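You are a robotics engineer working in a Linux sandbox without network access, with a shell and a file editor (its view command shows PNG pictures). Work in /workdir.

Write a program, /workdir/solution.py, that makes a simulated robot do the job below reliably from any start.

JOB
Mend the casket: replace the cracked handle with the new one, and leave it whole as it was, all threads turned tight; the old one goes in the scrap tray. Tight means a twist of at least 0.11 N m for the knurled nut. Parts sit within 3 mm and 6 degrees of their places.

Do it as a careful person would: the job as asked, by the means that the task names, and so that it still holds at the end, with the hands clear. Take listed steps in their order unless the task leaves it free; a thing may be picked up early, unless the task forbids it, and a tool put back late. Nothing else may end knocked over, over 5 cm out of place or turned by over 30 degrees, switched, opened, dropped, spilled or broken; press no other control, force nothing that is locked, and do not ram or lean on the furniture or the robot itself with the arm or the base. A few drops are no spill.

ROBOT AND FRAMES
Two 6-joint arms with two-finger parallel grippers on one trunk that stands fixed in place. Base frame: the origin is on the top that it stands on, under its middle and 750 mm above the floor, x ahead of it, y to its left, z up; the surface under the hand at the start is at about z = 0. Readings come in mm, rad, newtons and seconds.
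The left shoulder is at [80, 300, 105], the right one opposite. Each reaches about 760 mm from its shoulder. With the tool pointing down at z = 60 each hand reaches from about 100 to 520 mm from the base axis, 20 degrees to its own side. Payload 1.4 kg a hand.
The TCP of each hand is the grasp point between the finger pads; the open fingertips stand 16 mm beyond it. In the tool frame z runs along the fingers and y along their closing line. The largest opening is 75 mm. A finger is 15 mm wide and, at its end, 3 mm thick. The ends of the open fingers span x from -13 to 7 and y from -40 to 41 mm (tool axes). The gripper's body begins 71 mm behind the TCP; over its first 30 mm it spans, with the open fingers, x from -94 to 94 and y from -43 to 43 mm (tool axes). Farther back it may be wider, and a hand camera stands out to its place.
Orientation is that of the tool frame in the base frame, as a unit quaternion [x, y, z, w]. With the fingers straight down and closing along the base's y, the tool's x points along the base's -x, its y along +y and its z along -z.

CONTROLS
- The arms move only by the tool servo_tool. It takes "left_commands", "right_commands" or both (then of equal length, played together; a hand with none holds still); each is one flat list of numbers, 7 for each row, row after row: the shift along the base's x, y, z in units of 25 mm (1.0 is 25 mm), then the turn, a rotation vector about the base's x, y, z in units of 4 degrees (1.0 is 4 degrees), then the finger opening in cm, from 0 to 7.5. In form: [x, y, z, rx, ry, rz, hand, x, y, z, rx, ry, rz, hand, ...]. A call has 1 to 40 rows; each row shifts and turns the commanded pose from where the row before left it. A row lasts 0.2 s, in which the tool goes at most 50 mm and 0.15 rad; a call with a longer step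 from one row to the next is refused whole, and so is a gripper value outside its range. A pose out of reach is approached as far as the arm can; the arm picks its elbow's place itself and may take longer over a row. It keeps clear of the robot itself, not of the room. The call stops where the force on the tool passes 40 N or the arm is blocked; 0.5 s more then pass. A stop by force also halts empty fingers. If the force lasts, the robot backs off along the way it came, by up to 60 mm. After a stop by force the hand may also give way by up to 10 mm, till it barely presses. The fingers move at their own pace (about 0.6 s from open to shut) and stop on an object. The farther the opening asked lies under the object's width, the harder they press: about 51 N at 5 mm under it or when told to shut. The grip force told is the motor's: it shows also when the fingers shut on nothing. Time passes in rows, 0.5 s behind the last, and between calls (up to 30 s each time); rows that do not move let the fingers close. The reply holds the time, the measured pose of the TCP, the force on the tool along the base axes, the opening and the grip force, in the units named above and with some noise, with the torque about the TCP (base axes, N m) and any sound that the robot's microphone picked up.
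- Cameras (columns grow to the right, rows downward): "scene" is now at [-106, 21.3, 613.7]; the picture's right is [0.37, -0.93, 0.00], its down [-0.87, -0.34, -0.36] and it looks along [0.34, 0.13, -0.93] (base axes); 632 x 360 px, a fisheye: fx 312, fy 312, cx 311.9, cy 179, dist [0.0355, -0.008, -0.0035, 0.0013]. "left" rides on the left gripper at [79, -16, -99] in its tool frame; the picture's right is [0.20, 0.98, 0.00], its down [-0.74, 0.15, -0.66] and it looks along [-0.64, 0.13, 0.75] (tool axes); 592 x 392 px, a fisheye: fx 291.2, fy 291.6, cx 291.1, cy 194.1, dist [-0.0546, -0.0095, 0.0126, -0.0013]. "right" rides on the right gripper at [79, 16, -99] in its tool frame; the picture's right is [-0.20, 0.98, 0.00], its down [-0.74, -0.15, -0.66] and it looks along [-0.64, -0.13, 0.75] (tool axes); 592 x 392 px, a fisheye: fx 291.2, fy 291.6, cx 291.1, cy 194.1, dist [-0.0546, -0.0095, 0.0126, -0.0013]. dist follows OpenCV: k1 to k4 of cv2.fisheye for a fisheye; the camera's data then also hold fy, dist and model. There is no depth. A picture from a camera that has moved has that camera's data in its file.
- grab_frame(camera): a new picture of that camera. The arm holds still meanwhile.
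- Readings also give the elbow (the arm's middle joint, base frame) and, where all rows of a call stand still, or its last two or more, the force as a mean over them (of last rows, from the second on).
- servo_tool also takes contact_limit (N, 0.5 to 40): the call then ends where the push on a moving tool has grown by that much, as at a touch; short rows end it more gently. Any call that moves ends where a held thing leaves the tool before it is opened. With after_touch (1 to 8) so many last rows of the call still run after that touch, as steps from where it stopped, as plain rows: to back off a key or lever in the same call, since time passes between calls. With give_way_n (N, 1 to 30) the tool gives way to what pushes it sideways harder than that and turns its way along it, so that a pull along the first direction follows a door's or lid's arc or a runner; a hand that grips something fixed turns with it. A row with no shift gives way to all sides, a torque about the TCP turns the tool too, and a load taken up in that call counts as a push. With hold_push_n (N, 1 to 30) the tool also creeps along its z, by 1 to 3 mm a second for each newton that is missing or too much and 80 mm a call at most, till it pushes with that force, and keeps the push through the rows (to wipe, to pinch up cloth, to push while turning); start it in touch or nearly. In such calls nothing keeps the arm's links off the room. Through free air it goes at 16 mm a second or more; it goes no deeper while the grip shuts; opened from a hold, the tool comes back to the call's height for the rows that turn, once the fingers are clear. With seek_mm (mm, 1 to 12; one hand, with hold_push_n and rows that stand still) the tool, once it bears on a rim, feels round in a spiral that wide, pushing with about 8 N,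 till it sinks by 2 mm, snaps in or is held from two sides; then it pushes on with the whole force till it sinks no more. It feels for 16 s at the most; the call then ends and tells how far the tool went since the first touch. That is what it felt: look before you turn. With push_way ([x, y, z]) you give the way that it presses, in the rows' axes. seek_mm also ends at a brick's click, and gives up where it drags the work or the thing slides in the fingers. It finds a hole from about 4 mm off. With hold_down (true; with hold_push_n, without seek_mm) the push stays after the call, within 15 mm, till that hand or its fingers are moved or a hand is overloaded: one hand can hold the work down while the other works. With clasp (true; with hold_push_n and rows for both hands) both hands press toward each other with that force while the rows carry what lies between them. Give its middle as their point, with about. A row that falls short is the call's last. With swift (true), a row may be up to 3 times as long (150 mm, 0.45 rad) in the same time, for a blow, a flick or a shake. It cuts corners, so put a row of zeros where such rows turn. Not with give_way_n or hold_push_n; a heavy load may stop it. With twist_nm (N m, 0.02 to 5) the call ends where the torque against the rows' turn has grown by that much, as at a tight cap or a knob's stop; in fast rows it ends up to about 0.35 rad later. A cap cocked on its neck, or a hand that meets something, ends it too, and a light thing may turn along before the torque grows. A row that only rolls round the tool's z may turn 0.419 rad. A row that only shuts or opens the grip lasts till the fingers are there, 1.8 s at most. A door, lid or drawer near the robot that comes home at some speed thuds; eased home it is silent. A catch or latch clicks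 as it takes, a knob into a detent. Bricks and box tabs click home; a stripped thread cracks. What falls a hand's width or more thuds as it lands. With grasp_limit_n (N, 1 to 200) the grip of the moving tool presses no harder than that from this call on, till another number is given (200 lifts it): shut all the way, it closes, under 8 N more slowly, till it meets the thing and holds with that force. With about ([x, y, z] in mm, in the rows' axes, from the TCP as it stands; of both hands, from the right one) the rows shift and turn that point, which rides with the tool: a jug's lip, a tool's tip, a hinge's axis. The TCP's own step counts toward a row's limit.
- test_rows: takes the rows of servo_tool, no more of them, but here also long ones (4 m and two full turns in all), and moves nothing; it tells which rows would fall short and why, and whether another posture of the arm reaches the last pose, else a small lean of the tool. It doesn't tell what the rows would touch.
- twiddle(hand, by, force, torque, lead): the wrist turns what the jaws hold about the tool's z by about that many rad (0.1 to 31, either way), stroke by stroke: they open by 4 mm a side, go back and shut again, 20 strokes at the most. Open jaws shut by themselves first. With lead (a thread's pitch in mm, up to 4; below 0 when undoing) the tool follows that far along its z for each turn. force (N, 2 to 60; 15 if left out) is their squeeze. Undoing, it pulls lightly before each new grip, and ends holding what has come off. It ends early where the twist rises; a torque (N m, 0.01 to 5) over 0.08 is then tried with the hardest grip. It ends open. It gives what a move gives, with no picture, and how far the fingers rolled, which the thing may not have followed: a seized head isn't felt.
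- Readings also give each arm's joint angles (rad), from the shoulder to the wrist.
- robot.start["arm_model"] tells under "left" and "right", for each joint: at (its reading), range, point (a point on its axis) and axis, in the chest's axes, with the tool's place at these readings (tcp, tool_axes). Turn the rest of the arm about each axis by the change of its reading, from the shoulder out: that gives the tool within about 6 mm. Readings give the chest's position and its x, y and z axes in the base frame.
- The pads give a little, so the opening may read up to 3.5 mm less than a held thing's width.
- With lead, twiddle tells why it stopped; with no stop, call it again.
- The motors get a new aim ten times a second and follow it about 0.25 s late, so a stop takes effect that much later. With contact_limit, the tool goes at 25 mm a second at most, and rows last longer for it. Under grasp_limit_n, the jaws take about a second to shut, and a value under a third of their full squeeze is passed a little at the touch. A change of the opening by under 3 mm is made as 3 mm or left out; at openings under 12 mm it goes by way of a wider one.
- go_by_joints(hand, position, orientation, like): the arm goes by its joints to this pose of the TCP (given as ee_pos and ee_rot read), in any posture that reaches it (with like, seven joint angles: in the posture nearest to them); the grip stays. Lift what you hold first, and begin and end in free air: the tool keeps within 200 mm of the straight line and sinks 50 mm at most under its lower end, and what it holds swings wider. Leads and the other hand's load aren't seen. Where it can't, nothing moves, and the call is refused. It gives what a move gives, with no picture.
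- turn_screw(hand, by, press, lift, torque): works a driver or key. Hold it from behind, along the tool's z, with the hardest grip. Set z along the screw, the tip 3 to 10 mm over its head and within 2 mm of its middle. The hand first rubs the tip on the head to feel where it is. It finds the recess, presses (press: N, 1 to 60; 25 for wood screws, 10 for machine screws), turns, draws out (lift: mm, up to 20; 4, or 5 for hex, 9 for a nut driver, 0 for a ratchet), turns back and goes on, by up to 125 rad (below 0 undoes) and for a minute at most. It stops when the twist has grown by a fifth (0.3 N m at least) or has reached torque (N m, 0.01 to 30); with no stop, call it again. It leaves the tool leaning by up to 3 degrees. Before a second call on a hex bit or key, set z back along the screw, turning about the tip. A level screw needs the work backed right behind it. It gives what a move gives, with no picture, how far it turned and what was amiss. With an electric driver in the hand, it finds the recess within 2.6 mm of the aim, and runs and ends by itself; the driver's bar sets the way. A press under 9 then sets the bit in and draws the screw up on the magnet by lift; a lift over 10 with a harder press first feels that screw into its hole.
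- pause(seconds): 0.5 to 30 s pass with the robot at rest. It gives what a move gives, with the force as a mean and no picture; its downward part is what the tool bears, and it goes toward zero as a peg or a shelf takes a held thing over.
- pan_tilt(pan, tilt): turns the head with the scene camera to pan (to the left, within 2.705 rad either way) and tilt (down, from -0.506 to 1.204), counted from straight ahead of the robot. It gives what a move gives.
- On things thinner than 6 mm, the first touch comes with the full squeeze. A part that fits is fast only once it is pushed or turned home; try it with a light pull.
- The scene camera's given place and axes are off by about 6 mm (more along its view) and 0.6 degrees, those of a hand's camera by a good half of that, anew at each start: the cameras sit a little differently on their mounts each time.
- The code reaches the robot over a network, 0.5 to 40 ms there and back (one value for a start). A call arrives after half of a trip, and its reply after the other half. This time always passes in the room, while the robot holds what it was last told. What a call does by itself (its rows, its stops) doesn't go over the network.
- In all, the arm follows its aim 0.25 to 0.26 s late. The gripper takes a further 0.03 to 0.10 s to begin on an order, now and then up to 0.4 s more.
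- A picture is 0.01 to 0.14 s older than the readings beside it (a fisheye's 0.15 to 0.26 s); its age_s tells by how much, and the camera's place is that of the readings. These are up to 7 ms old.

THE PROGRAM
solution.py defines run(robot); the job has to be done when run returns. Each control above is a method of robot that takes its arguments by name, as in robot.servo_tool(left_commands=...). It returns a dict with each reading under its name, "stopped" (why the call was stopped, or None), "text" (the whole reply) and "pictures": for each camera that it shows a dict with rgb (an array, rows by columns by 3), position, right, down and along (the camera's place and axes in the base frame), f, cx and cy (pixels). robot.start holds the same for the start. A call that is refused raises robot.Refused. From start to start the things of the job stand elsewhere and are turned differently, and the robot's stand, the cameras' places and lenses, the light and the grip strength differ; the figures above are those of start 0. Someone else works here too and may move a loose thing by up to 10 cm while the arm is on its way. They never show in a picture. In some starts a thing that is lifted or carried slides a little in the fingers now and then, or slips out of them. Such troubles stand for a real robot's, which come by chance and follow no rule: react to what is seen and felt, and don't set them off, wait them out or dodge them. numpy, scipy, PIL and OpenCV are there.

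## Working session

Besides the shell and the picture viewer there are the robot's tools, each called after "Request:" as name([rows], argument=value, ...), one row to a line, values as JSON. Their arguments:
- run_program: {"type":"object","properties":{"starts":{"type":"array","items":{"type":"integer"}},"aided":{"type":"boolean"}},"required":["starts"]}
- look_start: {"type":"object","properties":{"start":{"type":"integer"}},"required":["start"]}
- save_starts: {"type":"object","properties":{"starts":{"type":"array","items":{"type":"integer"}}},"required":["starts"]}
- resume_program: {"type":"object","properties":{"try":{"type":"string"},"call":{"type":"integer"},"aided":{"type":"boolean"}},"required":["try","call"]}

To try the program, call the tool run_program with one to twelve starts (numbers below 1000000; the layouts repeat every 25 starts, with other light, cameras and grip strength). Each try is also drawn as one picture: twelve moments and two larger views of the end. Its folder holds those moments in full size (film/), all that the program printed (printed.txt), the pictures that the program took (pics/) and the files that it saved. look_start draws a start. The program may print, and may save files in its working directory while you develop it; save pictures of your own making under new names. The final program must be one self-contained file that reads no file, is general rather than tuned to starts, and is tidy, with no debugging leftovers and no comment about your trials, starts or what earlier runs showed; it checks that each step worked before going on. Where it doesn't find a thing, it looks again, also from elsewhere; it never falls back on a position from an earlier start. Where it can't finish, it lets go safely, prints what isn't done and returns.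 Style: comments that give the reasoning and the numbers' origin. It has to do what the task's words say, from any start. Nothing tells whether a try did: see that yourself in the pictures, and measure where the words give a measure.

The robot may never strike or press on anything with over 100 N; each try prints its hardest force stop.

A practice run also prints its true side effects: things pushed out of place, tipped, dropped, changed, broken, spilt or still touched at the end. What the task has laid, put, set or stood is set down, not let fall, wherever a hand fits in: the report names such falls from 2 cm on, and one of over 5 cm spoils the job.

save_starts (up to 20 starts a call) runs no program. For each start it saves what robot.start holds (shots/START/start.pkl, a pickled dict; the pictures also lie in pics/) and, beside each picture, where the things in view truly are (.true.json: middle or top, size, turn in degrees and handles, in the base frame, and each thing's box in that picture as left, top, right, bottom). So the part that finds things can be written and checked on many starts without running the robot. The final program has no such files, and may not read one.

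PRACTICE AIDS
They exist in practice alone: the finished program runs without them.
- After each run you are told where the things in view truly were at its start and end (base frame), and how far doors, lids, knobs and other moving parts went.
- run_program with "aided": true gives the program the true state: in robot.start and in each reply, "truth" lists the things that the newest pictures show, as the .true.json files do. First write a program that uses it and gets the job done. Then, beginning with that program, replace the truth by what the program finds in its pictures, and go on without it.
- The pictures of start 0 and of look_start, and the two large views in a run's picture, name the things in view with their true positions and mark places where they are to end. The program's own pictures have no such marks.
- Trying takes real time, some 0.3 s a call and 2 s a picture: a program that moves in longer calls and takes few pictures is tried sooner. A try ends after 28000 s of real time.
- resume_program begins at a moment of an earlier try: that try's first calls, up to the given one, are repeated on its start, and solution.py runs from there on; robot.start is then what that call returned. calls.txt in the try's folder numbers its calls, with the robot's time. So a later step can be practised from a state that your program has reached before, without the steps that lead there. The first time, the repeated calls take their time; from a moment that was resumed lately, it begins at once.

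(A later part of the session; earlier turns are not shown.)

```bash
cd /workdir; cat src/c_vis.py; cat src/z_dev.py; cat src/h_fault.py
```

```text
# ---------------------------------------------------------------- the hand's camera and the fingers

# Corners of a finger's outline in the tool frame (x, distance out from the pad, z), triangulated from
# pictures at several openings, and the edges between them: (from, to, which finger, samples).
FINGER = np.array([[-52.99, 2.45, -38.0], [-6.61, -0.41, 13.59], [5.53, 0.49, 16.41], [6.16, 3.01, 13.5],
                   [6.36, 7.5, -12.37], [6.35, 22.92, -49.31], [6.6, 25.97, -61.4], [-45.0, 24.33, -62.7],
                   [4.26, 25.04, -68.0]])
FINGER_EDGES = [(0, 1, -1, 20), (1, 2, -1, 2), (2, 3, -1, 1), (3, 4, -1, 8), (4, 5, -1, 14), (5, 6, -1, 2),
                (6, 7, -1, 8), (8, 5, 1, 6), (5, 4, 1, 12), (4, 3, 1, 8), (3, 2, 1, 1), (2, 1, 1, 3), (1, 0, 1, 14)]


def find_eye(view, side, reply):
    """The camera's place and axes in the tool frame, from the outline of the open fingers; None if unsure."""
    mirror = 1 if side == "left" else -1
    tool = Rotation.from_quat(reply[side + "_ee_rot"]).as_matrix()
    view.pos, view.axes = tool.T @ (view.pos - reply[side + "_ee_pos"]), tool.T @ view.axes
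    half = [0, reply[side + "_gripper_width"] / 2, 0]
    points, tangents = [], []
    for a, b, finger, count in FINGER_EDGES:
        flip = [1, finger * mirror, 1]
        for t in np.arange(1, count + 1) / (count + 1):
            points.append((FINGER[a] + t * (FINGER[b] - FINGER[a]) + half) * flip)
            tangents.append((FINGER[b] - FINGER[a]) * flip * mirror)
    points, tangents = np.array(points), np.array(tangents)
    dark = -cv2.GaussianBlur(view.rgb.mean(2), (0, 0), 0.7)

    def outline(x):
        """The fingers as the camera would see them if it were shifted by x[:3] and turned by x[3:]."""
        return (points - x[:3] - view.pos) @ turned(x[3:]) + view.pos, tangents

    # The mount is off by up to about 10 mm: first try a grid of shifts for dark fingers on a lighter ground.
    along = view.pixels(points + 0.01 * tangents) - view.pixels(points)
    normal = along[:, ::-1] * [-1, 1] / np.linalg.norm(along, axis=1)[:, None]
    shifts = np.mgrid[-12:13:1.5, -8:9:1.0, -12:13:1.5].reshape(3, -1).T
    edge = view.pixels(points - shifts[:, None])
    contrast = np.clip(sample(dark, edge - 2 * normal) - sample(dark, edge + 2 * normal), -15, 15).sum(1)
    x, on, _ = fit_outline(view, dark, outline, np.r_[shifts[contrast.argmax()], 0, 0, 0],
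                           [3.5, 2.5, 3.5, 0.004, 0.004, 0.004], (5, 3, 2.5), 6)
    return (view.pos + x[:3], turned(x[3:]) @ view.axes) if on.mean() > 0.55 else None


# ---------------------------------------------------------------- the lid's stitches

def stitches(view):
    """Pixels on thin cream lines, their normals, and whether there is green to both sides."""
    smooth = cv2.GaussianBlur(np.log(view.rgb @ np.float32([0.7, 0.3, 0]) + 20), (0, 0), 1.0)
    gy, gx = np.gradient(smooth)
    xx, yy = cv2.Sobel(smooth, -1, 2, 0, ksize=1), cv2.Sobel(smooth, -1, 0, 2, ksize=1)
    xy = np.gradient(gx, axis=0)
    curve = (xx + yy) / 2 - np.hypot((xx - yy) / 2, xy)
    angle = 0.5 * np.arctan2(2 * xy, xx - yy) + np.pi / 2
    normal = np.dstack([np.cos(angle), np.sin(angle)])
    shift = normal * (-(gx * normal[..., 0] + gy * normal[..., 1]) / np.minimum(curve, -1e-6))[..., None]
    crest = (curve < -0.025) & (np.abs(shift).max(2) < 0.55)
    pixels, normal = np.argwhere(crest)[:, ::-1] + shift[crest], normal[crest]
    colours = cv2.GaussianBlur(view.rgb, (0, 0), 0.7)
    sides = pixels + np.array([-3.2, 3.2])[:, None, None] * normal
    # Thread adds much red, less green and little blue; the gleam on the lid's edge adds all three alike.
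    r, g, b = (sample(colours, pixels) - sample(colours, sides).mean(0)).T
    cream = (r > 8) & (g > 0.35 * r) & (b < 0.78 * r)
    green = sample(view.share("green"), sides).min(0) > 0.3
    return pixels[cream], normal[cream], green[cream]


class Tracker:
    """Kalman filter for the casket's frame (x, y, yaw) and an arm's joint offsets, fed by the lid's seam."""

    def __init__(self, arm):
        self.arm, self.last = arm, None
        self.state = np.zeros(9)
        # The hand is off by "2 to 6 degrees", and most of that lies in the wrist.
        self.cov = np.diag([1, 1, 1, 0.012, 0.02, 0.025, 0.05, 0.04, 0.04]) ** 2

    @property
    def casket(self):
        return self.state[:3]

    def guess(self, casket):
        """Forgets where the casket was, in favour of a rough new place."""
        self.state[:3] = casket
        self.cov[:3], self.cov[:, :3] = 0, 0
        self.cov[:3, :3] = np.diag([22, 22, 0.1]) ** 2

    def update(self, view):
        """Takes in a picture; False if it doesn't show the lid about where it should be."""
        arm, seam = self.arm, stitches(view)
        # Sag changes the offsets a little with posture for good, and play by some 2.5 mrad for the moment.
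        sag = 0 if self.last is None else 3e-4 + 0.002 * np.linalg.norm(arm.q - self.last)
        for pushed in (0.3, 3, 25):   # mm: the casket is light and creeps, or may have been moved
            cov = self.cov + np.diag([pushed, pushed, pushed / 150] + [sag] * 6) ** 2
            prior = cov + np.diag([0] * 3 + [0.0025] * 6) ** 2
            x, post, fits = self.fit(view, seam, self.state, prior)
            if fits:
                gain = cov @ np.linalg.inv(prior)
                self.state = self.state + gain @ (x - self.state)
                self.cov = cov + gain @ (post - prior) @ gain.T
                self.last, arm.offsets = arm.q, x[3:]
                break
        arm.mount(view, arm.offsets)
        return fits

    def fit(self, view, seam, mean, prior):
        """The casket's frame and the arm's offsets that lay the stitches on the seam, and whether they do."""
        arm, (pixels, normal, green) = self.arm, seam
        rays = view.rays(pixels[:, None] + [[0, 0], [1, 0], [0, 1]])

        def on_lid(x, rays):
            arm.mount(view, x[3:])
            return local(x, view.hit(rays, LID))

        x = mean.copy()
        if np.trace(prior[:2, :2]) > 100:   # a coarse search first, so that the fit starts on the right lines
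            arm.mount(view, x[3:])
            image = np.zeros(view.light.shape, np.float32)
            image[tuple(np.clip(pixels[green].round().astype(int), 0, np.array(image.shape[::-1]) - 1).T[::-1])] = 1
            image = cv2.GaussianBlur(cv2.dilate(image, np.ones((7, 7))), (0, 0), 2)
            x[:3], _ = search(view, image, rectangle(*STITCH[:2], LID, 6)[0], np.zeros((0, 3)), x, 44,
                              x[2] + np.arange(-0.15, 0.16, 0.03), 2.0)
        for gate, scale in ((14, 4), (8, 2), (4, 1), (2, 0.5), (1.2, 0.5)):   # pixels
            d = box_distance(on_lid(x, rays), *STITCH)
            slope = d[:, 1:] - d[:, :1]
            size = np.linalg.norm(slope, axis=1) + 1e-9   # mm for each pixel
            keep = (np.abs(d[:, 0]) < gate * size) & (np.abs((slope * normal).sum(1)) > 0.8 * size) & (size < 3)
            keep &= green | (gate < 5)
            x, post = robust_fit(lambda x: box_distance(on_lid(x, rays[keep, 0]), *STITCH) / size[keep],
                                 mean, prior, x, scale)
        # A right fit has 300 to 800 pixels on the seam, few left over, and surprises by a chi square under 20.
        strays = green & (np.abs(d[:, 0]) > 2 * size) & (d[:, 0] < 4)
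        surprise = (x - mean) @ np.linalg.solve(prior, x - mean)
        self.quality = keep.sum(), strays.sum(), surprise, np.sqrt(prior[0, 0])
        return x, post, keep.sum() > 200 and strays.sum() < 0.2 * keep.sum() and surprise < 30


# ---------------------------------------------------------------- the handles, the tray and the casket from afar

# Middle line of a handle's bow: distance from its middle, height, half width, half thickness.
BOW = np.array([[0, 28, 9, 7], [15, 27, 9, 7], [30, 23.5, 9, 6.5], [40, 19, 9, 6], [48, 13, 9, 5], [61, 3, 9, 2.5]])
TRAY = (112.5, 40.0, 26.0)    # half length, half width and height


def bow(x):
    return [np.interp(np.abs(x), BOW[:, 0], column) for column in BOW[:, 1:].T]


def spot(view, thing, centre, span, level=0.0):
    """Looks for a thing within span of centre; gives its frame, good to some 10 mm, or None."""
    if thing == "casket":
        colour, need = "green", 0.45
        inside = np.vstack([rectangle(104, 52, LID, 20)[0], rectangle(70, 30, LID, 25)[0]])
        outside = np.vstack([rectangle(122, 70, z, 25)[0] for z in (0, LID)])
    elif thing == "tray":
        colour, need = "red", 0.35
        inside = np.vstack([rectangle(106, 34, TRAY[2], 15)[0], rectangle(80, 10, TRAY[2], 25)[0]])
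        outside = np.vstack([rectangle(120, 48, z, 20)[0] for z in (0, TRAY[2])])
    else:
        colour, need = ("tan" if thing == "new handle" else "brown"), 0.5
        x = np.r_[-90.0:91:7.5, -90, 90]
        line = np.c_[x, 0 * x, np.round(bow(x)[0] / 6) * 6 + level]
        inside = np.vstack([line + [0, y, 0] for y in (-4, 4)])
        beyond = [[x, y, level + 6] for x in (-108, -101, 101, 108) for y in (-6, -2, 2, 6)]
        outside = np.vstack([line + [0, y, 0] for y in (-21, 21)] + [beyond])
    image = (view.share(colour) - 0.35) * view.clear   # what is hidden speaks neither for a place nor against it
    frame, score = search(view, image, inside, outside, np.array(centre, float), span, np.radians(np.arange(0, 180, 4)))
    spot.score = score
    return frame if score > need else None


def handle_outline(view, origin, axes):
    """What the camera sees of a handle's edges: round its ends, the holes and the bow's flanks."""
    eye = (view.pos - origin) @ axes
    points, tangents = polyline([(63, -11.9), (93.9, -11.9), (93.9, 11.9), (63, 11.9)], TAB, 2.5)
    points, tangents = silhouette(*join((points, tangents), (points * [-1, -1, 1], tangents * [-1, -1, 1])), eye)
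    for hole, round_it in (circle(3.9, TAB, 16, x) for x in (-STUD_X, STUD_X)):
        points, tangents = join((points, tangents), (hole, -round_it))
    x = np.arange(-36.0, 37, 4)
    z, width, depth = bow(x)
    middle = np.c_[x, 0 * x, z]
    along = np.gradient(middle, axis=0)
    across = np.cross(along, middle - eye)
    oval = np.c_[depth, width, depth]
    flank = across * oval ** 2 / np.linalg.norm(across * oval, axis=1)[:, None]
    points, tangents = join((points, tangents), (middle + flank, -along), (middle - flank, along))
    return points @ axes.T + origin, tangents @ axes.T


def fit_handle(view, origin, axes, spread, reaches, pivot=np.zeros(3)):
    """The new handle's pose near (origin, axes), and the share of its visible outline that was found.

    The spread is that of its shifts, and of its turns about the pivot.
    """
    def pose(x):
        return origin + axes @ (x[:3] + pivot - turned(x[3:]) @ pivot), axes @ turned(x[3:])

    def outline(x):
        return handle_outline(view, *pose(x))

    # Red less blue is about 120 on the tan leather and near 0 on the bench and the lid alike. It doesn't tell
    # leather from a brass stud in the hole, so the last pixels are settled by all colours.
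    colours = cv2.GaussianBlur(view.rgb, (0, 0), 0.6)
    x, _, _ = fit_outline(view, colours[..., 0] - colours[..., 2], outline, np.zeros(6), spread, reaches, 5)
    x, on, shown = fit_outline(view, colours, outline, x, spread, (2.5, 2), 7)
    return *pose(x), on.sum() / max(shown.sum(), 70)


def fit_tray(view, frame):
    """The tray's frame near a first guess, and the shares of its sides and of its better end that were found."""
    rim, along = silhouette(*rectangle(*TRAY, 4), local(frame, view.pos))
    side, end = np.abs(rim[:, 0]) < TRAY[0] - 8, np.abs(rim[:, 1]) < TRAY[1] - 8
    x, on, shown = fit_outline(view, view.share("red"), lambda x: (place(x, rim) + x[3] * UP, along @ spin(UP, x[2]).T),
                               np.r_[frame, 0], [8, 8, 0.05, 1], (20, 10, 5, 3), 0.05)
    ends = [(on & end)[rim[:, 0] * sign > 0].sum() / max((shown & end)[rim[:, 0] * sign > 0].sum(), 10) for sign in (-1, 1)]
    return x[:3], on[side].sum() / max(shown[side].sum(), 40), max(ends)


def measure(view, thing, centre, level):
    """The frame and level of the tray or a handle that lies within 130 mm of centre at about that level, or None."""
    frame = spot(view, thing, centre, 130, level)
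    if frame is None or thing == "cracked handle":   # which only has to fit the open fingers and the tray
        return None if frame is None else np.r_[frame, level]
    # On the lid, a handle may well be propped up by a stud.
    spread = [5, 5, 8, 0.05, 0.1, 0.05] if level else [5, 5, 2.5, 0.01, 0.01, 0.05]
    fits = []
    for shift in (0, -12, 12, -24, 24):   # the search is least sure lengthwise
        start = np.r_[place(frame, [shift, 0, 0])[:2], frame[2]]
        if thing == "tray":
            found, *shares = fit_tray(view, start)
            fits.append((min(shares), *found, 0.0))
        else:
            origin, axes, share = fit_handle(view, np.r_[start[:2], level], spin(UP, start[2]), spread, (12, 6, 3))
            fits.append((share, *origin[:2], heading(axes), origin[2]))
    share, *found = max(fits)
    note("measure", thing, level, round(spot.score, 2), round(share, 2), np.array(found))
    return np.array(found) if share > 0.6 else None


# ---------------------------------------------------------------- the nuts and collars

def find_discs(view, disc, guess, span, need):
    """Looks for nuts or for collars that lie level at the height of guess, within span of it.

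    Their tops mirror whatever is above, so brass or not is all that is asked of their colour: they are even rings
    that end in an edge outward and inward. From close by they score over 0.35 and other things under 0.25.
    Gives the middles of their undersides, the best first.
    """
    cell, rim = 0.5, 30
    half = int(span / cell)
    grid = np.mgrid[-half - rim:half + rim + 1, -half - rim:half + rim + 1, :1][..., 0].transpose(1, 2, 0) * cell
    pixels = view.pixels(grid + guess + disc.height * UP)
    colours = cv2.GaussianBlur(np.log(sample(view.rgb, pixels) + 20), (0, 0), 0.6)
    clear, brass = sample(view.clear, pixels), sample(view.share("brass"), pixels)

    def at(image, radius, angle):
        i, j = (rim + round(radius * f(angle) / cell) for f in (np.cos, np.sin))
        return image[i:i + 2 * half + 1, j:j + 2 * half + 1]

    def differ(a, b):
        return np.tanh(np.linalg.norm(a - b, axis=2) / 0.3)

    score, angles = 0, (np.arange(32) + 0.5) * np.pi / 16
    for radius, outward in ((disc.face, 0.75), (disc.bore, -0.75)):
        for angle in angles:
            beyond, edge, within = (at(colours, radius + k * outward, angle) for k in (1, -1, -3))
            score += at(clear, radius + outward, angle) * (differ(beyond, edge) - differ(edge, within)) / 64
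    suits = (np.mean([at(brass, 8, angle) for angle in angles], 0) > 0.28) == (disc.kind == "nut")
    tops = suits & (score > need) & (score == cv2.dilate(score, np.ones((41, 41))))
    find_discs.score = np.sort(score[tops])[::-1][:5] if tops.any() else score.max()
    steps, places = np.arange(-1, 2) * cell, []
    for i, j in sorted(np.argwhere(tops[1:-1, 1:-1]) + 1, key=lambda ij: -score[tuple(ij)]):
        fine = peak(np.array([score[i - 1:i + 2, j], score[i, j - 1:j + 2]]), steps)[0]
        places.append(guess + np.r_[(np.array([i, j]) - half) * cell + fine, 0])
    return places
import pickle, time, traceback, os, sys
np.set_printoptions(precision=2, suppress=True, linewidth=250)
class Logged:
    def __init__(s, robot):
        s._r = robot; s.log = [('start', {}, {k: v for k, v in robot.start.items()})]; s.start = robot.start; s.Refused = robot.Refused
    def __getattr__(s, name):
        f = getattr(s._r, name)
        def g(**kw):
            t = time.time(); r = f(**kw); s.log.append((name, kw, dict(r, real=time.time() - t)))
            if 'heard' in r['text'] or 'sound' in r['text']: print('SOUND', len(s.log) - 1, [l for l in r['text'].split('\n') if 'heard' in l or 'sound' in l])
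            return r
        return g
def note(*a): print('   ', *a)
def report(job, tag, ok):
    a, T = job.arm, job.tracker
    tr = [t for t in a.reply.get('truth', []) if 'centre' in t]
    c = [t for t in tr if t['name'] == 'green casket']
    s = ''
    if c:
        f = [*c[0]['centre'][:2], T.casket[2] + wrap(2 * (np.radians(c[0]['yaw']) - T.casket[2])) / 2]
        s = f"cask {c[0]['centre']} {c[0]['yaw']} {c[0]['tilt']} " + ' '.join(f"{t['name'].split()[0 if 'handle' in t['name'][4:] else 1][:3]}{local(f, t['centre']).round().astype(int)}{t['yaw']:.0f}/{t['tilt']}" for t in tr if t['name'] in ('knurled nut', 'handle collar', 'cracked handle', 'new handle') and np.linalg.norm(t['centre'][:2] - a.frame()[0][:2]) < 33)
    print(f"{len(job.robot.log) - 1 + job.base} t{a.reply['time_s']:.0f} {tag}", '' if ok is None else (bool(ok), *np.round(T.quality).astype(int).tolist()), 'pinch', local(T.casket, a.frame()[0]).round(1), 'w', a.width, 'F', a.force, 'Mz', a.moment[2], s)
    if ok is not None:
        job.robot.log[-1][2]['meta'] = dict(tag=tag, casket=T.casket.copy(), offsets=a.offsets.copy(), q=a.q.copy(), width=a.width, eye=a.eye, truth=tr, side=a.side, held=job.held)
def dump(job, k):
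    st = dict(k=k, calls=len(job.robot.log) - 1 + job.base, start=job.start0, things=job.things, discs=[d.at for d in job.nuts + job.collars], shift=job.shift,
              arms=[(a.eye, a.offsets, a.aim, a.opening, a.tracker.last, a.drift, a.band, a.tracker.state, a.tracker.cov) for a in job.arms], side=job.arms.index(job.arm))
    pickle.dump(st, open(f'state{k}.pkl', 'wb')); print('== step', k, 'done at call', st['calls'])
def run(robot):
    robot = Logged(robot); first = 0; t0 = time.time(); out = sys.stdout; sys.stdout = open('dev.txt', 'w', buffering=1)
    try:
        if RESUME:
            st = pickle.load(open(RESUME, 'rb')); now = robot.start; robot.start = st['start']
            job = Job(robot); job.things = st['things']; job.shift = st['shift']; job.lost = False
            for d, at in zip(job.nuts + job.collars, st['discs']): d.at = at
            now = robot.pause(seconds=0.5)
            for a, v in zip(job.arms, st['arms']):
                a.eye, a.offsets, a.aim, a.opening, a.tracker.last, a.drift, a.band, a.tracker.state, a.tracker.cov = v; a.read(now)
            job.arm = job.arms[st['side']]; first = st['k'] + 1; job.base = st['calls']
        else:
            job = Job(robot); job.base = 0
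        job.start0 = robot.start
        if 'inject' in globals(): inject(job)
        for k, (name, f, *args) in enumerate(job.steps()):
            if first <= k <= LAST:
                if not job.attempt(f, *args): print('FAILED', k, name); break
                dump(job, k)
        if 'extra' in globals(): extra(job)
    except Exception: traceback.print_exc(file=sys.stdout)
    pickle.dump(robot.log, open('log.pkl', 'wb'))
    print('real', round(time.time() - t0), 'cpu', round(time.process_time()), 'calls', len(robot.log)); sys.stdout.close(); sys.stdout = out
    lines = open('dev.txt').readlines(); print(''.join([l[:110].rstrip() + '\n' for l in lines if l.startswith(('Trouble', 'FAULT', 'FAILED', 'Traceback'))][:12] + lines[-2:])[-900:])
import os, re
def drop(job):
    print('FAULT drop at', local(job.tracker.casket, job.arm.frame()[0]).round())
    job.arm.send([job.arm.aim], 50); job.arm.send([job.arm.aim], 0)
def inject(job):
    c = [t for t in job.robot.start['truth'] if t['name'] == 'green casket'][0]['centre']
    key = min(LAYOUT, key=lambda k: np.hypot(*(np.array(LAYOUT[k]) - c[:2]))); fault = FAULTS.get(key, ''); print('FAULT', key, fault)
    done = set(); count = {}
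    def once(name, n=1):
        count[name] = count.get(name, 0) + 1
        return name in fault and count[name] == n
    def after(obj, meth, f):
        g = getattr(obj, meth)
        def h(*a, **k):
            r = g(*a, **k); f(*a, **k); return r
        setattr(obj, meth, h)
    def before(obj, meth, f):
        g = getattr(obj, meth)
        def h(*a, **k):
            f(*a, **k); return g(*a, **k)
        setattr(obj, meth, h)
    def carry(disc, target, turn=0):
        if disc.kind == 'nut' and target is disc.shelf and once('A'): drop(job)
        if disc.kind == 'collar' and target is disc.seat and once('B'): drop(job)
        if disc.kind == 'nut' and target is disc.seat and once('L'): drop(job)
    after(job, 'carry', carry)
    def find(thing, v):
        if thing == 'tray' and once('C'): drop(job)
        if thing == 'tray' and once('J'): job.things['tray'] = job.things['tray'] + [70, 60, 0.2]
    before(job, 'find', find)
    def glance(thing):
        if thing == 'tray' and once('D'): drop(job)
    before(job, 'glance', glance)
    def fix(tag='', needed=True):
        if tag == 'handle over' and once('F'): drop(job)
        if tag == 'lowered' and job.arm.width < 20 and once('G'): drop(job)
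    before(job, 'fix', fix)
    def aloft(pose, height, arm=None):
        if height == 122 and once('E'): job.arm.move(pose + [0, 0, 25, 0, 0, 0], step=10); drop(job)
    before(job, 'aloft', aloft)
    def collar(disc):
        if once('H'): job.tracker.state[:3] += [55, -45, 0.2]
    before(job, 'remove_collar', collar)
    def fit(disc):
        for name, at in (('I', disc.shelf + [0, -70, -LID]), ('M', disc.shelf * [-0.2, 1, 1])):
            if once(name):
                keep = disc.shelf; job.locate(disc); disc.shelf = at; job.take(disc, *job.stance(disc, [disc.at]))
                job.carry(disc, at); job.arm.move(job.carrying(job.lid(at + 4 * UP)), step=8); job.touch_down(); job.release(); job.rise()
                disc.shelf = keep; disc.at = keep.copy(); print('FAULT moved')
    before(job, 'fit_collar', fit)
    def renew():
        if once('K'):
            job.use(job.arms[1]); found = job.find('new handle', job.behind); target = np.r_[found[:2] + [40, -80], found[2]]
            g = job.plan_renewal
            job.plan_renewal = lambda f: ((job.arms[1], *[job.grasp_yaws(job.arms[1], f, (0, 8), 0, 0, 0)[0]] * 2, 0, 0, 0, target), False)
            job.take_new(); job.plan_renewal = g; job.rise(); print('FAULT moved')
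    before(job, 'renew', renew)
LAYOUT = {0: [201.0, 122.0], 1: [379.0, 109.0], 2: [312.0, 130.0], 3: [164.0, 38.0], 4: [328.0, 132.0], 5: [275.0, 139.0], 6: [331.0, 113.0], 7: [332.0, 116.0], 8: [317.0, 74.0], 9: [357.0, 20.0], 10: [281.0, 152.0], 11: [378.0, 59.0], 12: [330.0, 68.0], 13: [168.0, 87.0], 14: [360.0, 110.0], 15: [375.0, 125.0], 16: [373.0, 259.0], 17: [226.0, 90.0], 18: [376.0, 132.0], 19: [194.0, 108.0], 20: [231.0, 79.0], 21: [353.0, 72.0], 22: [323.0, 122.0], 23: [326.0, 136.0], 24: [212.0, 105.0]}
FAULTS = {0: 'AE', 2: 'CB', 3: 'DL', 4: 'FM', 5: 'HG', 6: 'JI', 1: 'K', 9: 'CF'}
```

```bash
cd /workdir; sed -n 1,430p src/d_job.py
```

```text
# ---------------------------------------------------------------- the job

PITCH = 1.0       # mm a turn, right-handed
THREAD = 6.0      # turns from a nut's seat to where it rests loose on the stud's tip
HOVER = 112.0     # the fingertips then clear a handle on the lid by 10 mm
BOW_WIDTH = 17.3  # as the fingers read it: 18 when upright, down to 15.5 when tilted
TURN = 2 * np.pi


class Disc:
    """A nut or a collar. Its places are those of the middle of its underside, in the casket's frame."""

    def __init__(self, kind, stud):
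        self.kind = kind
        # Height; width as the fingers read it; radii at which the flat of its top ends; height of the pinch.
        self.height, self.width, self.face, self.bore, self.pinch = {
            "nut": (13.0, 24.0, 11.2, 4.2, 8.0), "collar": (8.0, 25.7, 12.0, 4.6, 6.5)}[kind]
        self.seat = np.array([stud * STUD_X, 0, LID + TAB + (8 if kind == "nut" else 0)])
        # It waits on the lid, beside the handle: a short, low way, and the seam tells exactly where it is.
        self.shelf = np.array([stud * 50.0, 38 if kind == "nut" else -38, LID])
        self.at = self.seat.copy()

    def on_stud(self):
        return np.linalg.norm(self.at[:2] - self.seat[:2]) < 3 and self.at[2] > LID + 3


def handle_grip(frame, yaw, level, lean, tilt, offset):
    """The tool's pose that pinches a handle's bow, offset along yaw from its middle, and closes square to it."""
    point = place((*frame[:2], yaw), [offset, 0, level + bow(offset)[0]])
    fall = (bow(offset - 4)[0] - bow(offset + 4)[0]) / 8
    return np.r_[point, yaw - np.arctan((np.sin(lean) + fall * np.cos(lean)) * np.tan(tilt)), lean, tilt]


class Job:
    def __init__(self, robot):
        self.robot = robot
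        self.arms = [Arm(robot, side) for side in ("left", "right")]
        self.lost = True     # whether the casket has to be looked for
        self.things = {}     # frames of the tray and the handles
        self.shift = np.zeros(3)   # from the head's idea of the base frame to the working arm's
        self.nuts, self.collars = ([Disc(kind, stud) for stud in (1, -1)] for kind in ("nut", "collar"))
        self.held = None     # origin and axes of what is in the fingers, from the pinch point in the tool's axes
        self.rest = None     # a pose at which that could be laid down
        self.view = None     # the last picture of the lid
        self.trail = np.zeros(3)

    # ------------------------------------------------------------ getting about

    @property
    def tracker(self):
        return self.arm.tracker

    def lid(self, point):
        return place(self.tracker.casket, point)

    def leaning(self, pose, arm=None):
        """The pose, with the fingers leaning away from the arm's foot by as much as the wrist needs."""
        arm, pose = arm or self.arm, np.array(pose, float)
        out = arm.bearing(pose) - pose[3]
        for extra in np.arange(0, 0.8, 0.05):
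            leaning = pose + np.r_[0, 0, 0, 0, np.cos(out), np.sin(out)] * extra
            if arm.room(leaning) > 0.06:
                return leaning
        raise Trouble(f"{np.round(pose[:3])} is out of the {arm.side} arm's reach")

    def aloft(self, pose, height, arm=None):
        """The pose raised to a height; within 165 mm of the arm's foot the wrist would have no room up there."""
        foot = (arm or self.arm).points[0, :2]
        radius = np.linalg.norm(pose[:2] - foot)
        return self.leaning(np.r_[foot + (pose[:2] - foot) * max(165 / radius, 1), height, pose[3:]], arm)

    def rise(self, height=HOVER):
        pose = self.arm.pose()
        if pose[2] < height - 6:
            self.arm.move(self.leaning(pose + [0, 0, min(height - pose[2], 30), 0, 0, 0]), self.aloft(pose, height), step=15)

    def travel(self, pose, opening=None, height=HOVER):
        """Goes up, across and down to a pose."""
        self.rise(height)
        above = [self.aloft(pose, height)] if pose[2] < height - 6 else []
        self.arm.move(*above, self.leaning(pose), opening=opening)

    def park(self, arm):
        """Takes a hand out to its own side, clear of the work and of the head's view."""
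        pose, side = arm.pose(), np.sign(arm.points[0, 1])
        away = np.r_[arm.points[0, :2] + [230, 110 * side], 170, 0.45 * side, 0.2, 0]
        if np.linalg.norm(away[:3] - pose[:3]) > 25:
            arm.move(self.leaning(np.r_[pose[:2], max(pose[2], 135), pose[3:]], arm), away)

    def use(self, arm, casket=None):
        """Changes hands, or starts afresh from a rough frame of the casket.

        The lid, seen from two sides, tells the arm's offsets. With them each arm has an idea of the base frame
        of its own, which is consistent but may lie 35 mm aside; all known places are shifted alike.
        """
        if arm is self.arm and casket is None:
            return
        casket = self.tracker.casket.copy() if casket is None else casket
        if arm is not self.arm:
            self.park(self.arm)
        self.arm, self.lost = arm, True
        self.tracker.guess(casket)
        for turn in (0.5, -0.5):
            foot, bearing = arm.points[0, :2], arm.bearing(self.tracker.casket)
            radius = min(np.linalg.norm(self.tracker.casket[:2] - foot), 420)
            self.travel(np.r_[place((*foot, bearing), [radius, 0, 135]), bearing + turn, 0, 0], 75)
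            self.fix("first")
        shift = np.r_[self.tracker.casket[:2] - casket[:2], 0]
        self.things = {name: frame + shift for name, frame in self.things.items()}
        self.shift, self.lost = self.shift + shift, False

    def nearer(self, point):
        """The left hand works, for the tray is on its side, unless the right one is needed for reach."""
        left, right = (np.linalg.norm(point[:2] - arm.points[0, :2]) for arm in self.arms)
        return self.arms[int(left > max(right, 470))]

    def heights(self, points, but=None):
        """How high the tray, the casket and what is on it stand under these points, with some room to spare."""
        p = local(self.tracker.casket, points)
        z, width, depth = bow(p[:, 0])
        top = np.where(box_distance(p, 112, 60) < 2, LID, -10)
        if "tray" in self.things:
            top = np.where(np.abs(box_distance(local(self.things["tray"], points), *TRAY[:2])) < 10, TRAY[2] + 8, top)
        top = np.where((np.abs(p[:, 1]) < width + 2) & (np.abs(p[:, 0]) < 62), LID + z + depth, top)
        top = np.where(np.hypot(np.abs(p[:, 0]) - STUD_X, p[:, 1]) < 5, STUD_TOP, top)
        for disc in self.nuts + self.collars:
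            if disc is not but:
                near = np.linalg.norm(p[:, :2] - disc.at[:2], axis=1) < 15.5
                top = np.where(near, np.maximum(top, disc.at[2] + disc.height), top)
        return top

    def fouls(self, arm, pose, opening, but=None):
        """How deep the fingers or the gripper's body would stand in the casket or in what is on it."""
        body = np.mgrid[-94:95:47, -43:44:43, -82:-81].reshape(3, -1).T
        points = np.vstack([*arm.fingers(opening), body]) @ tool_axes(*pose[3:]).T + pose[:3]
        return max((self.heights(points, but) - points[:, 2]).max(), 0)

    # ------------------------------------------------------------ seeing

    def survey(self, thing):
        """Looks for a thing with the head's camera, both hands out of the way."""
        for arm in self.arms:
            self.park(arm)
        for pan in (0.0, 0.6, -0.6):
            self.robot.pan_tilt(pan=pan, tilt=1.2)
            self.robot.pause(seconds=0.5)
            view = View(self.robot.grab_frame(camera="scene")["pictures"]["scene"])
            frames = {name: spot(view, name, (280, 110), (200, 360)) for name in {thing, "tray", "new handle"}}
            note("survey", frames)
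            if frames[thing] is not None:
                self.things.update({name: frame + self.shift for name, frame in frames.items() if frame is not None})
                return self.things[thing]
        raise Trouble(f"the {thing} is nowhere to be seen")

    def fix(self, tag="", needed=True):
        """Takes a picture that tells where the hand is over the lid; beside the casket it may not show the lid."""
        self.view = self.arm.look()
        ok = self.tracker.update(self.view)
        report(self, tag, ok)
        if needed and not ok:
            self.lost = True
            raise Trouble("the casket is not where it was")

    def find_casket(self):
        known = self.tracker.casket.copy()
        frame = self.survey("casket")
        for arm in self.arms:
            reply = self.robot.start
            for _ in range(3):
                if arm.eye is None:
                    arm.eye = find_eye(View(reply["pictures"][arm.side]), arm.side, reply)
                if arm.eye is None:   # the fingers may stand out better against another ground
                    arm.move(arm.pose() + [-30, 0, 0, 0.3, 0, 0], opening=75)
                    reply = {**self.robot.pause(seconds=0.5), **self.robot.grab_frame(camera=arm.side)}
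            if arm.eye is None:
                raise Trouble(f"the {arm.side} hand's camera doesn't show its fingers")
        # Both ends of the casket look alike; they keep the names that they were first given.
        self.use(self.nearer(frame), np.r_[frame[:2], known[2] + align(frame[2] - known[2])])

    def over(self, point, yaw, lean, opening=None, tilt=0.0):
        """Brings the fingers above a point of the casket's frame, checked by a picture."""
        for _ in range(3):
            self.travel(np.r_[self.lid([*point[:2], HOVER]), yaw, lean, tilt], opening)
            self.fix("over", box_distance(point, *STITCH) < 10)
            if np.linalg.norm(self.arm.frame()[0][:2] - self.lid(point)[:2]) < 8:
                return

    def sightings(self, disc, guess, span, need):
        """The places near a guess at which the last picture shows a disc's like, but for those of the others."""
        def towards(place, height):
            ray = self.lid(place) + height * UP - self.view.pos
            return ray / np.linalg.norm(ray)

        others = [towards(other.at, other.height) for other in self.nuts + self.collars
                  if other is not disc and other.kind == disc.kind]
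        places = [local(self.tracker.casket, point) for point in find_discs(self.view, disc, self.lid(guess), span, need)]
        note("sight", disc.kind, np.array(places[:4]).ravel(), find_discs.score)
        return [at for at in places if all(np.linalg.norm(towards(at, disc.height) - other) > 0.04 for other in others)]

    def sight(self, disc, guess, span, need=0.18):
        """Looks in the last picture for a disc near a place of the casket's frame, and notes where it is."""
        for at in self.sightings(disc, guess, span, need):
            if guess[2] > LID + 3:
                # On its stud it can only be higher or lower: where the line of sight passes the stud.
                ray = at + disc.height * UP - local(self.tracker.casket, self.view.pos)
                at = at + ray * ((disc.seat - at)[:2] @ ray[:2]) / (ray[:2] @ ray[:2])
                note("on stud", at)
                if np.linalg.norm(at[:2] - disc.seat[:2]) > 2.5 or at[2] < disc.seat[2] - 3:
                    continue
            disc.at = at
            return True
        return False

    def guesses(self, disc):
        """Where a disc may be: where it was last, on its stud, and where pictures from all round show its like."""
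        yield disc.at.copy()
        yield disc.seat + 4 * UP
        centre = self.lid([0, 0, 150])
        bearing = self.arm.bearing(centre)
        for ahead, aside, turn in ((-40, 0, 0), (20, 90, -0.6), (20, -90, 0.6), (90, 0, 0), (-100, 0, 0.5)):
            try:
                self.travel(np.r_[place((*centre[:2], bearing), [ahead, aside, 150]), bearing + turn, 0, 0], 75)
            except Trouble:
                continue
            self.fix("search", False)
            on_lid = [at for at in self.sightings(disc, LID * UP, 115, 0.2) if box_distance(at, *STITCH) < 6]
            beside = [at for at in self.sightings(disc, 0 * UP, 230, 0.2) if 18 < box_distance(at, *STITCH) < 140]
            yield from on_lid[:2] + beside[:2]

    def locate(self, disc):
        """Finds a disc, and leaves the hand above it."""
        self.use(self.nearer(self.tracker.casket))
        for guess in self.guesses(disc):
            if np.linalg.norm(self.lid(guess)[:2] - self.arm.points[0, :2]) < 540:
                self.over(guess, *self.stance(disc, [guess]), 38)
                if self.sight(disc, guess, 9, 0.26):
                    return
        raise Trouble(f"a {disc.kind} is nowhere to be seen")

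    # ------------------------------------------------------------ holding

    def stance(self, disc, places, yaws=(0, 0.3, -0.3, 0.6, -0.6, 0.9, -0.9, 1.3, -1.3)):
        """The yaw and the least lean with which a disc can be held at these places and lifted from them."""
        arm, points = self.arm, self.lid(places) + disc.pinch * UP
        best = (np.inf,)
        for lean in np.arange(0, 0.56, 0.07):
            for turn in yaws:
                yaw = arm.bearing(points.mean(0)) + turn
                poses = [np.r_[point + 3 * lean * UP, yaw, lean, 0] for point in points]
                cost = 10 * lean + abs(turn)
                if cost < best[0] and min(arm.room(np.r_[pose[:2], z, pose[3:]]) for pose in poses for z in (pose[2], 102)) > 0.1:
                    cost += sum(self.fouls(arm, pose, 38, disc) for pose in poses if np.abs(pose[2] - 83) > 3)
                    best = min(best, (cost, yaw, lean))
        if len(best) == 1:
            raise Trouble(f"a {disc.kind} is out of reach")
        return best[1:]

    def reach_down(self, pose):
        self.arm.move(pose, step=8)
        self.arm.settle(pose, 2.0)

    def shut(self, width, force=200):
        """Closes the fingers on a thing that they should find this wide."""
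        self.arm.grip(0, force)
        self.check_grip(width)

    def check_grip(self, width):
        if abs(self.arm.width - width) > 3:
            raise Trouble(f"the fingers are {self.arm.width:.0f} mm apart, not {width:.0f}")

    def hold(self, origin, axes=np.eye(3)):
        """Notes how a thing with this pose lies in the fingers."""
        point, tool = self.arm.frame()
        self.held = tool.T @ (origin - point), tool.T @ axes

    def load(self):
        """The pose of the thing in the fingers."""
        point, tool = self.arm.frame()
        return point + tool @ self.held[0], tool @ self.held[1]

    def carrying(self, origin, turn=0.0):
        """The tool's pose that has the held thing level at origin, turned from how it is now by turn."""
        tool = spin(UP, heading(self.load()[1]) + turn) @ self.held[1].T
        yaw, pitch, tilt = Rotation.from_matrix(tool @ np.diag([-1.0, 1.0, -1.0])).as_euler("ZYX")
        near = self.arm.pose()[3] + turn
        return np.r_[origin - tool @ self.held[0], near + wrap(yaw - near), -pitch, tilt]

    def touch_down(self):
        """Lowers the held thing until it goes no farther."""
        for _ in range(40):
            went = self.arm.sink(3)
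            note("touch", round(went, 1), self.arm.force)
            if went < 1.2:
                break
        if self.arm.width < 8:
            raise Trouble("a part has slipped out of the fingers")

    def put_down(self):
        """Lifts what is in the fingers clear of the studs, and lowers it at the place meant for that."""
        pose = self.arm.pose()
        self.arm.move(self.leaning(pose + [0, 0, np.clip(122 - pose[2], 0, 32), 0, 0, 0]), step=6)
        self.travel(self.rest + [0, 0, 5, 0, 0, 0], height=125)
        self.touch_down()

    def release(self):
        """Takes the push off first, or the fingertips would drop onto what is under them as they open."""
        self.arm.send([self.arm.slack()])
        self.arm.grip(np.clip(self.arm.width + 13, 36, 75))
        self.held = self.rest = None

    def take(self, disc, yaw, lean):
        """Grips a disc that has just been seen, and sees how it lies in the fingers."""
        point = self.lid(disc.at) + (disc.pinch + 3 * lean) * UP   # leaning fingers reach lower
        if abs(self.arm.pose()[3] - yaw) > 0.1:
            self.over(disc.at, yaw, lean, 38)
        self.reach_down(np.r_[point, yaw, lean, 0])
        self.shut(disc.width)
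        self.fix("shut", disc.at[2] > LID - 3)
        if not self.sight(disc, disc.at, 5):
            raise Trouble(f"the {disc.kind} doesn't lie level in the fingers")
        self.hold(self.lid(disc.at))
        note("held", self.held[0])

    def lay(self, disc, turn=0.0):
        """Carries the held disc to its place beside the handle."""
        self.carry(disc, disc.shelf, turn)
        self.arm.move(self.carrying(self.lid(disc.shelf + 3 * UP)), step=8)
        self.fix("above")
        disc.at = np.r_[local(self.tracker.casket, self.load()[0])[:2], LID]
        self.touch_down()
        self.release()

    def shelve(self, disc):
        """Brings a loose disc that has just been found to its place beside the handle, unless it lies there."""
        if np.linalg.norm(disc.at - disc.shelf) > 9:
            self.take(disc, *self.stance(disc, [disc.at, disc.shelf]))
            self.lay(disc)
            return True
        return False

    def carry(self, disc, target, turn=0.0):
        """Lifts the held disc just clear of all that is in its way and takes it above a place of the casket's frame."""
        start, end = self.load()[0], self.lid(target)
        way = (np.linspace(start, end, 30)[:, None] + circle(14, 0, 12)[0]).reshape(-1, 3)
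        height = max(self.heights(way, disc).max(), STUD_TOP) + 6
        if start[2] < height - 2:
            self.arm.move(self.carrying(np.r_[start[:2], height]), step=6)
        self.rest, disc.at = self.carrying(self.lid(disc.shelf), turn), disc.shelf.copy()
        self.arm.move(self.carrying(np.r_[end[:2], height], turn), step=12)
        self.check_grip(disc.width)

    def thread(self, studs, ledge, check):
        """Lowers the held part past a ledge of the studs: their tips, or the tops of their shanks.

        A hole has 0.9 mm of play, and a part that bears on a ledge doesn't slide, for the wrist is softer than
        the friction. So it is lined up in the air, lowered with a light push, and lifted for another go if it
        stays up; later goes try a little to each side. check() renews how the part lies in the fingers.
        """
        arm, gap = self.arm, 1 + len(studs)
        middle = np.array([np.mean(studs), 0, ledge + gap])

        def state():
            origin, axes = self.load()
            turn = align(self.tracker.casket[2] - heading(axes)) * (len(studs) - 1)
            return origin + np.outer(studs - middle[0], axes[:, 0]), turn

        off = np.inf
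        for attempt, aside in enumerate([*np.zeros((2, 3)), *circle(0.55, 0, 5)[0][[0, 2, 4, 1, 3]], *circle(0.9, 0, 4)[0]]):
            if off > 1.5 or len(studs) > 1:
                pose = self.carrying(self.lid(middle + UP), state()[1])
                arm.move(pose, step=4)
                arm.settle(pose, 3.0, 1.5)
            for _ in range(6):
                self.fix("lining up")
                check()
                holes, turn = state()
                high, way = holes[:, 2].min() - middle[2], arm.descent(holes.mean(0))
                error = self.lid(middle + aside) - holes.mean(0) + (high + gap) * way / way[2]
                note("error", error, round(turn * STUD_X, 2), holes[:, 2])
                off = np.hypot(*error[:2]) + STUD_X * abs(turn)
                if abs(high) > 1.3:
                    arm.sink(high, holes.mean(0))
                elif off < 0.15 + 0.22 * len(studs):
                    break
                arm.nudge(holes.mean(0), error, turn, ledge == STUD_TOP)
            holes = state()[0]
            if off > 1.5 or np.ptp(holes[:, 2]) > 3:
                continue
            nearest = min(holes, key=lambda hole: np.linalg.norm(hole - arm.points[1]))
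            arm.sink(min(holes[:, 2].max(), nearest[2] + 2) - ledge + 3.0, nearest)
            self.fix("lowered")
            check()
            holes = state()[0]
            note("ledge", ledge, "attempt", attempt, local(self.tracker.casket, holes).ravel())
            if holes[:, 2].max() < ledge - 1.6:
                return
            arm.sink(holes[:, 2].max() - ledge - gap, holes.mean(0))
        raise Trouble("a part doesn't go onto its stud")

    def put_on(self, disc, yaw, lean):
        """Takes a disc from where it lies and lowers it over the tip of its stud."""
        def check():
            self.check_grip(disc.width)
            point = self.load()[0]
            found = find_discs(self.view, disc, point, 4, 0.18)
            note("in hand", found and self.arm.frame()[1].T @ (found[0] - point), find_discs.score)
            if not found or np.linalg.norm(found[0] - point) > 1.5:
                raise Trouble(f"the {disc.kind} has slid in the fingers")

        self.take(disc, yaw, lean)
        self.carry(disc, disc.seat)
        self.thread(disc.seat[:1], STUD_TOP, check)
        return check

    # ------------------------------------------------------------ the nuts

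    def sweep(self, nut):
        """The lean and the widest range of yaw for strokes at a nut."""
        point, also = self.lid(nut.seat + 17 * UP), self.lid([[*nut.seat[:2], 102], [*nut.shelf[:2], 102]])
        yaws = self.arm.bearing(point) + np.arange(-1.8, 1.81, 0.15)
        best, middle = (0,), len(yaws) // 2
        for lean in np.arange(0, 0.5, 0.07):
            free = np.array([self.arm.room([*point, yaw, lean, 0]) > 0.08 for yaw in yaws])
            if free[middle] and all(self.arm.room([*p, yaws[middle], lean, 0]) > 0.07 for p in also):
                low = yaws[middle - np.r_[free[middle::-1], False].argmin() + 1]
                high = yaws[middle + np.r_[free[middle:], False].argmin() - 1]
                best = max(best, (high - low - 2 * lean, lean, low, high))
        if best[0] <= 0:
            raise Trouble("a nut is out of reach")
```

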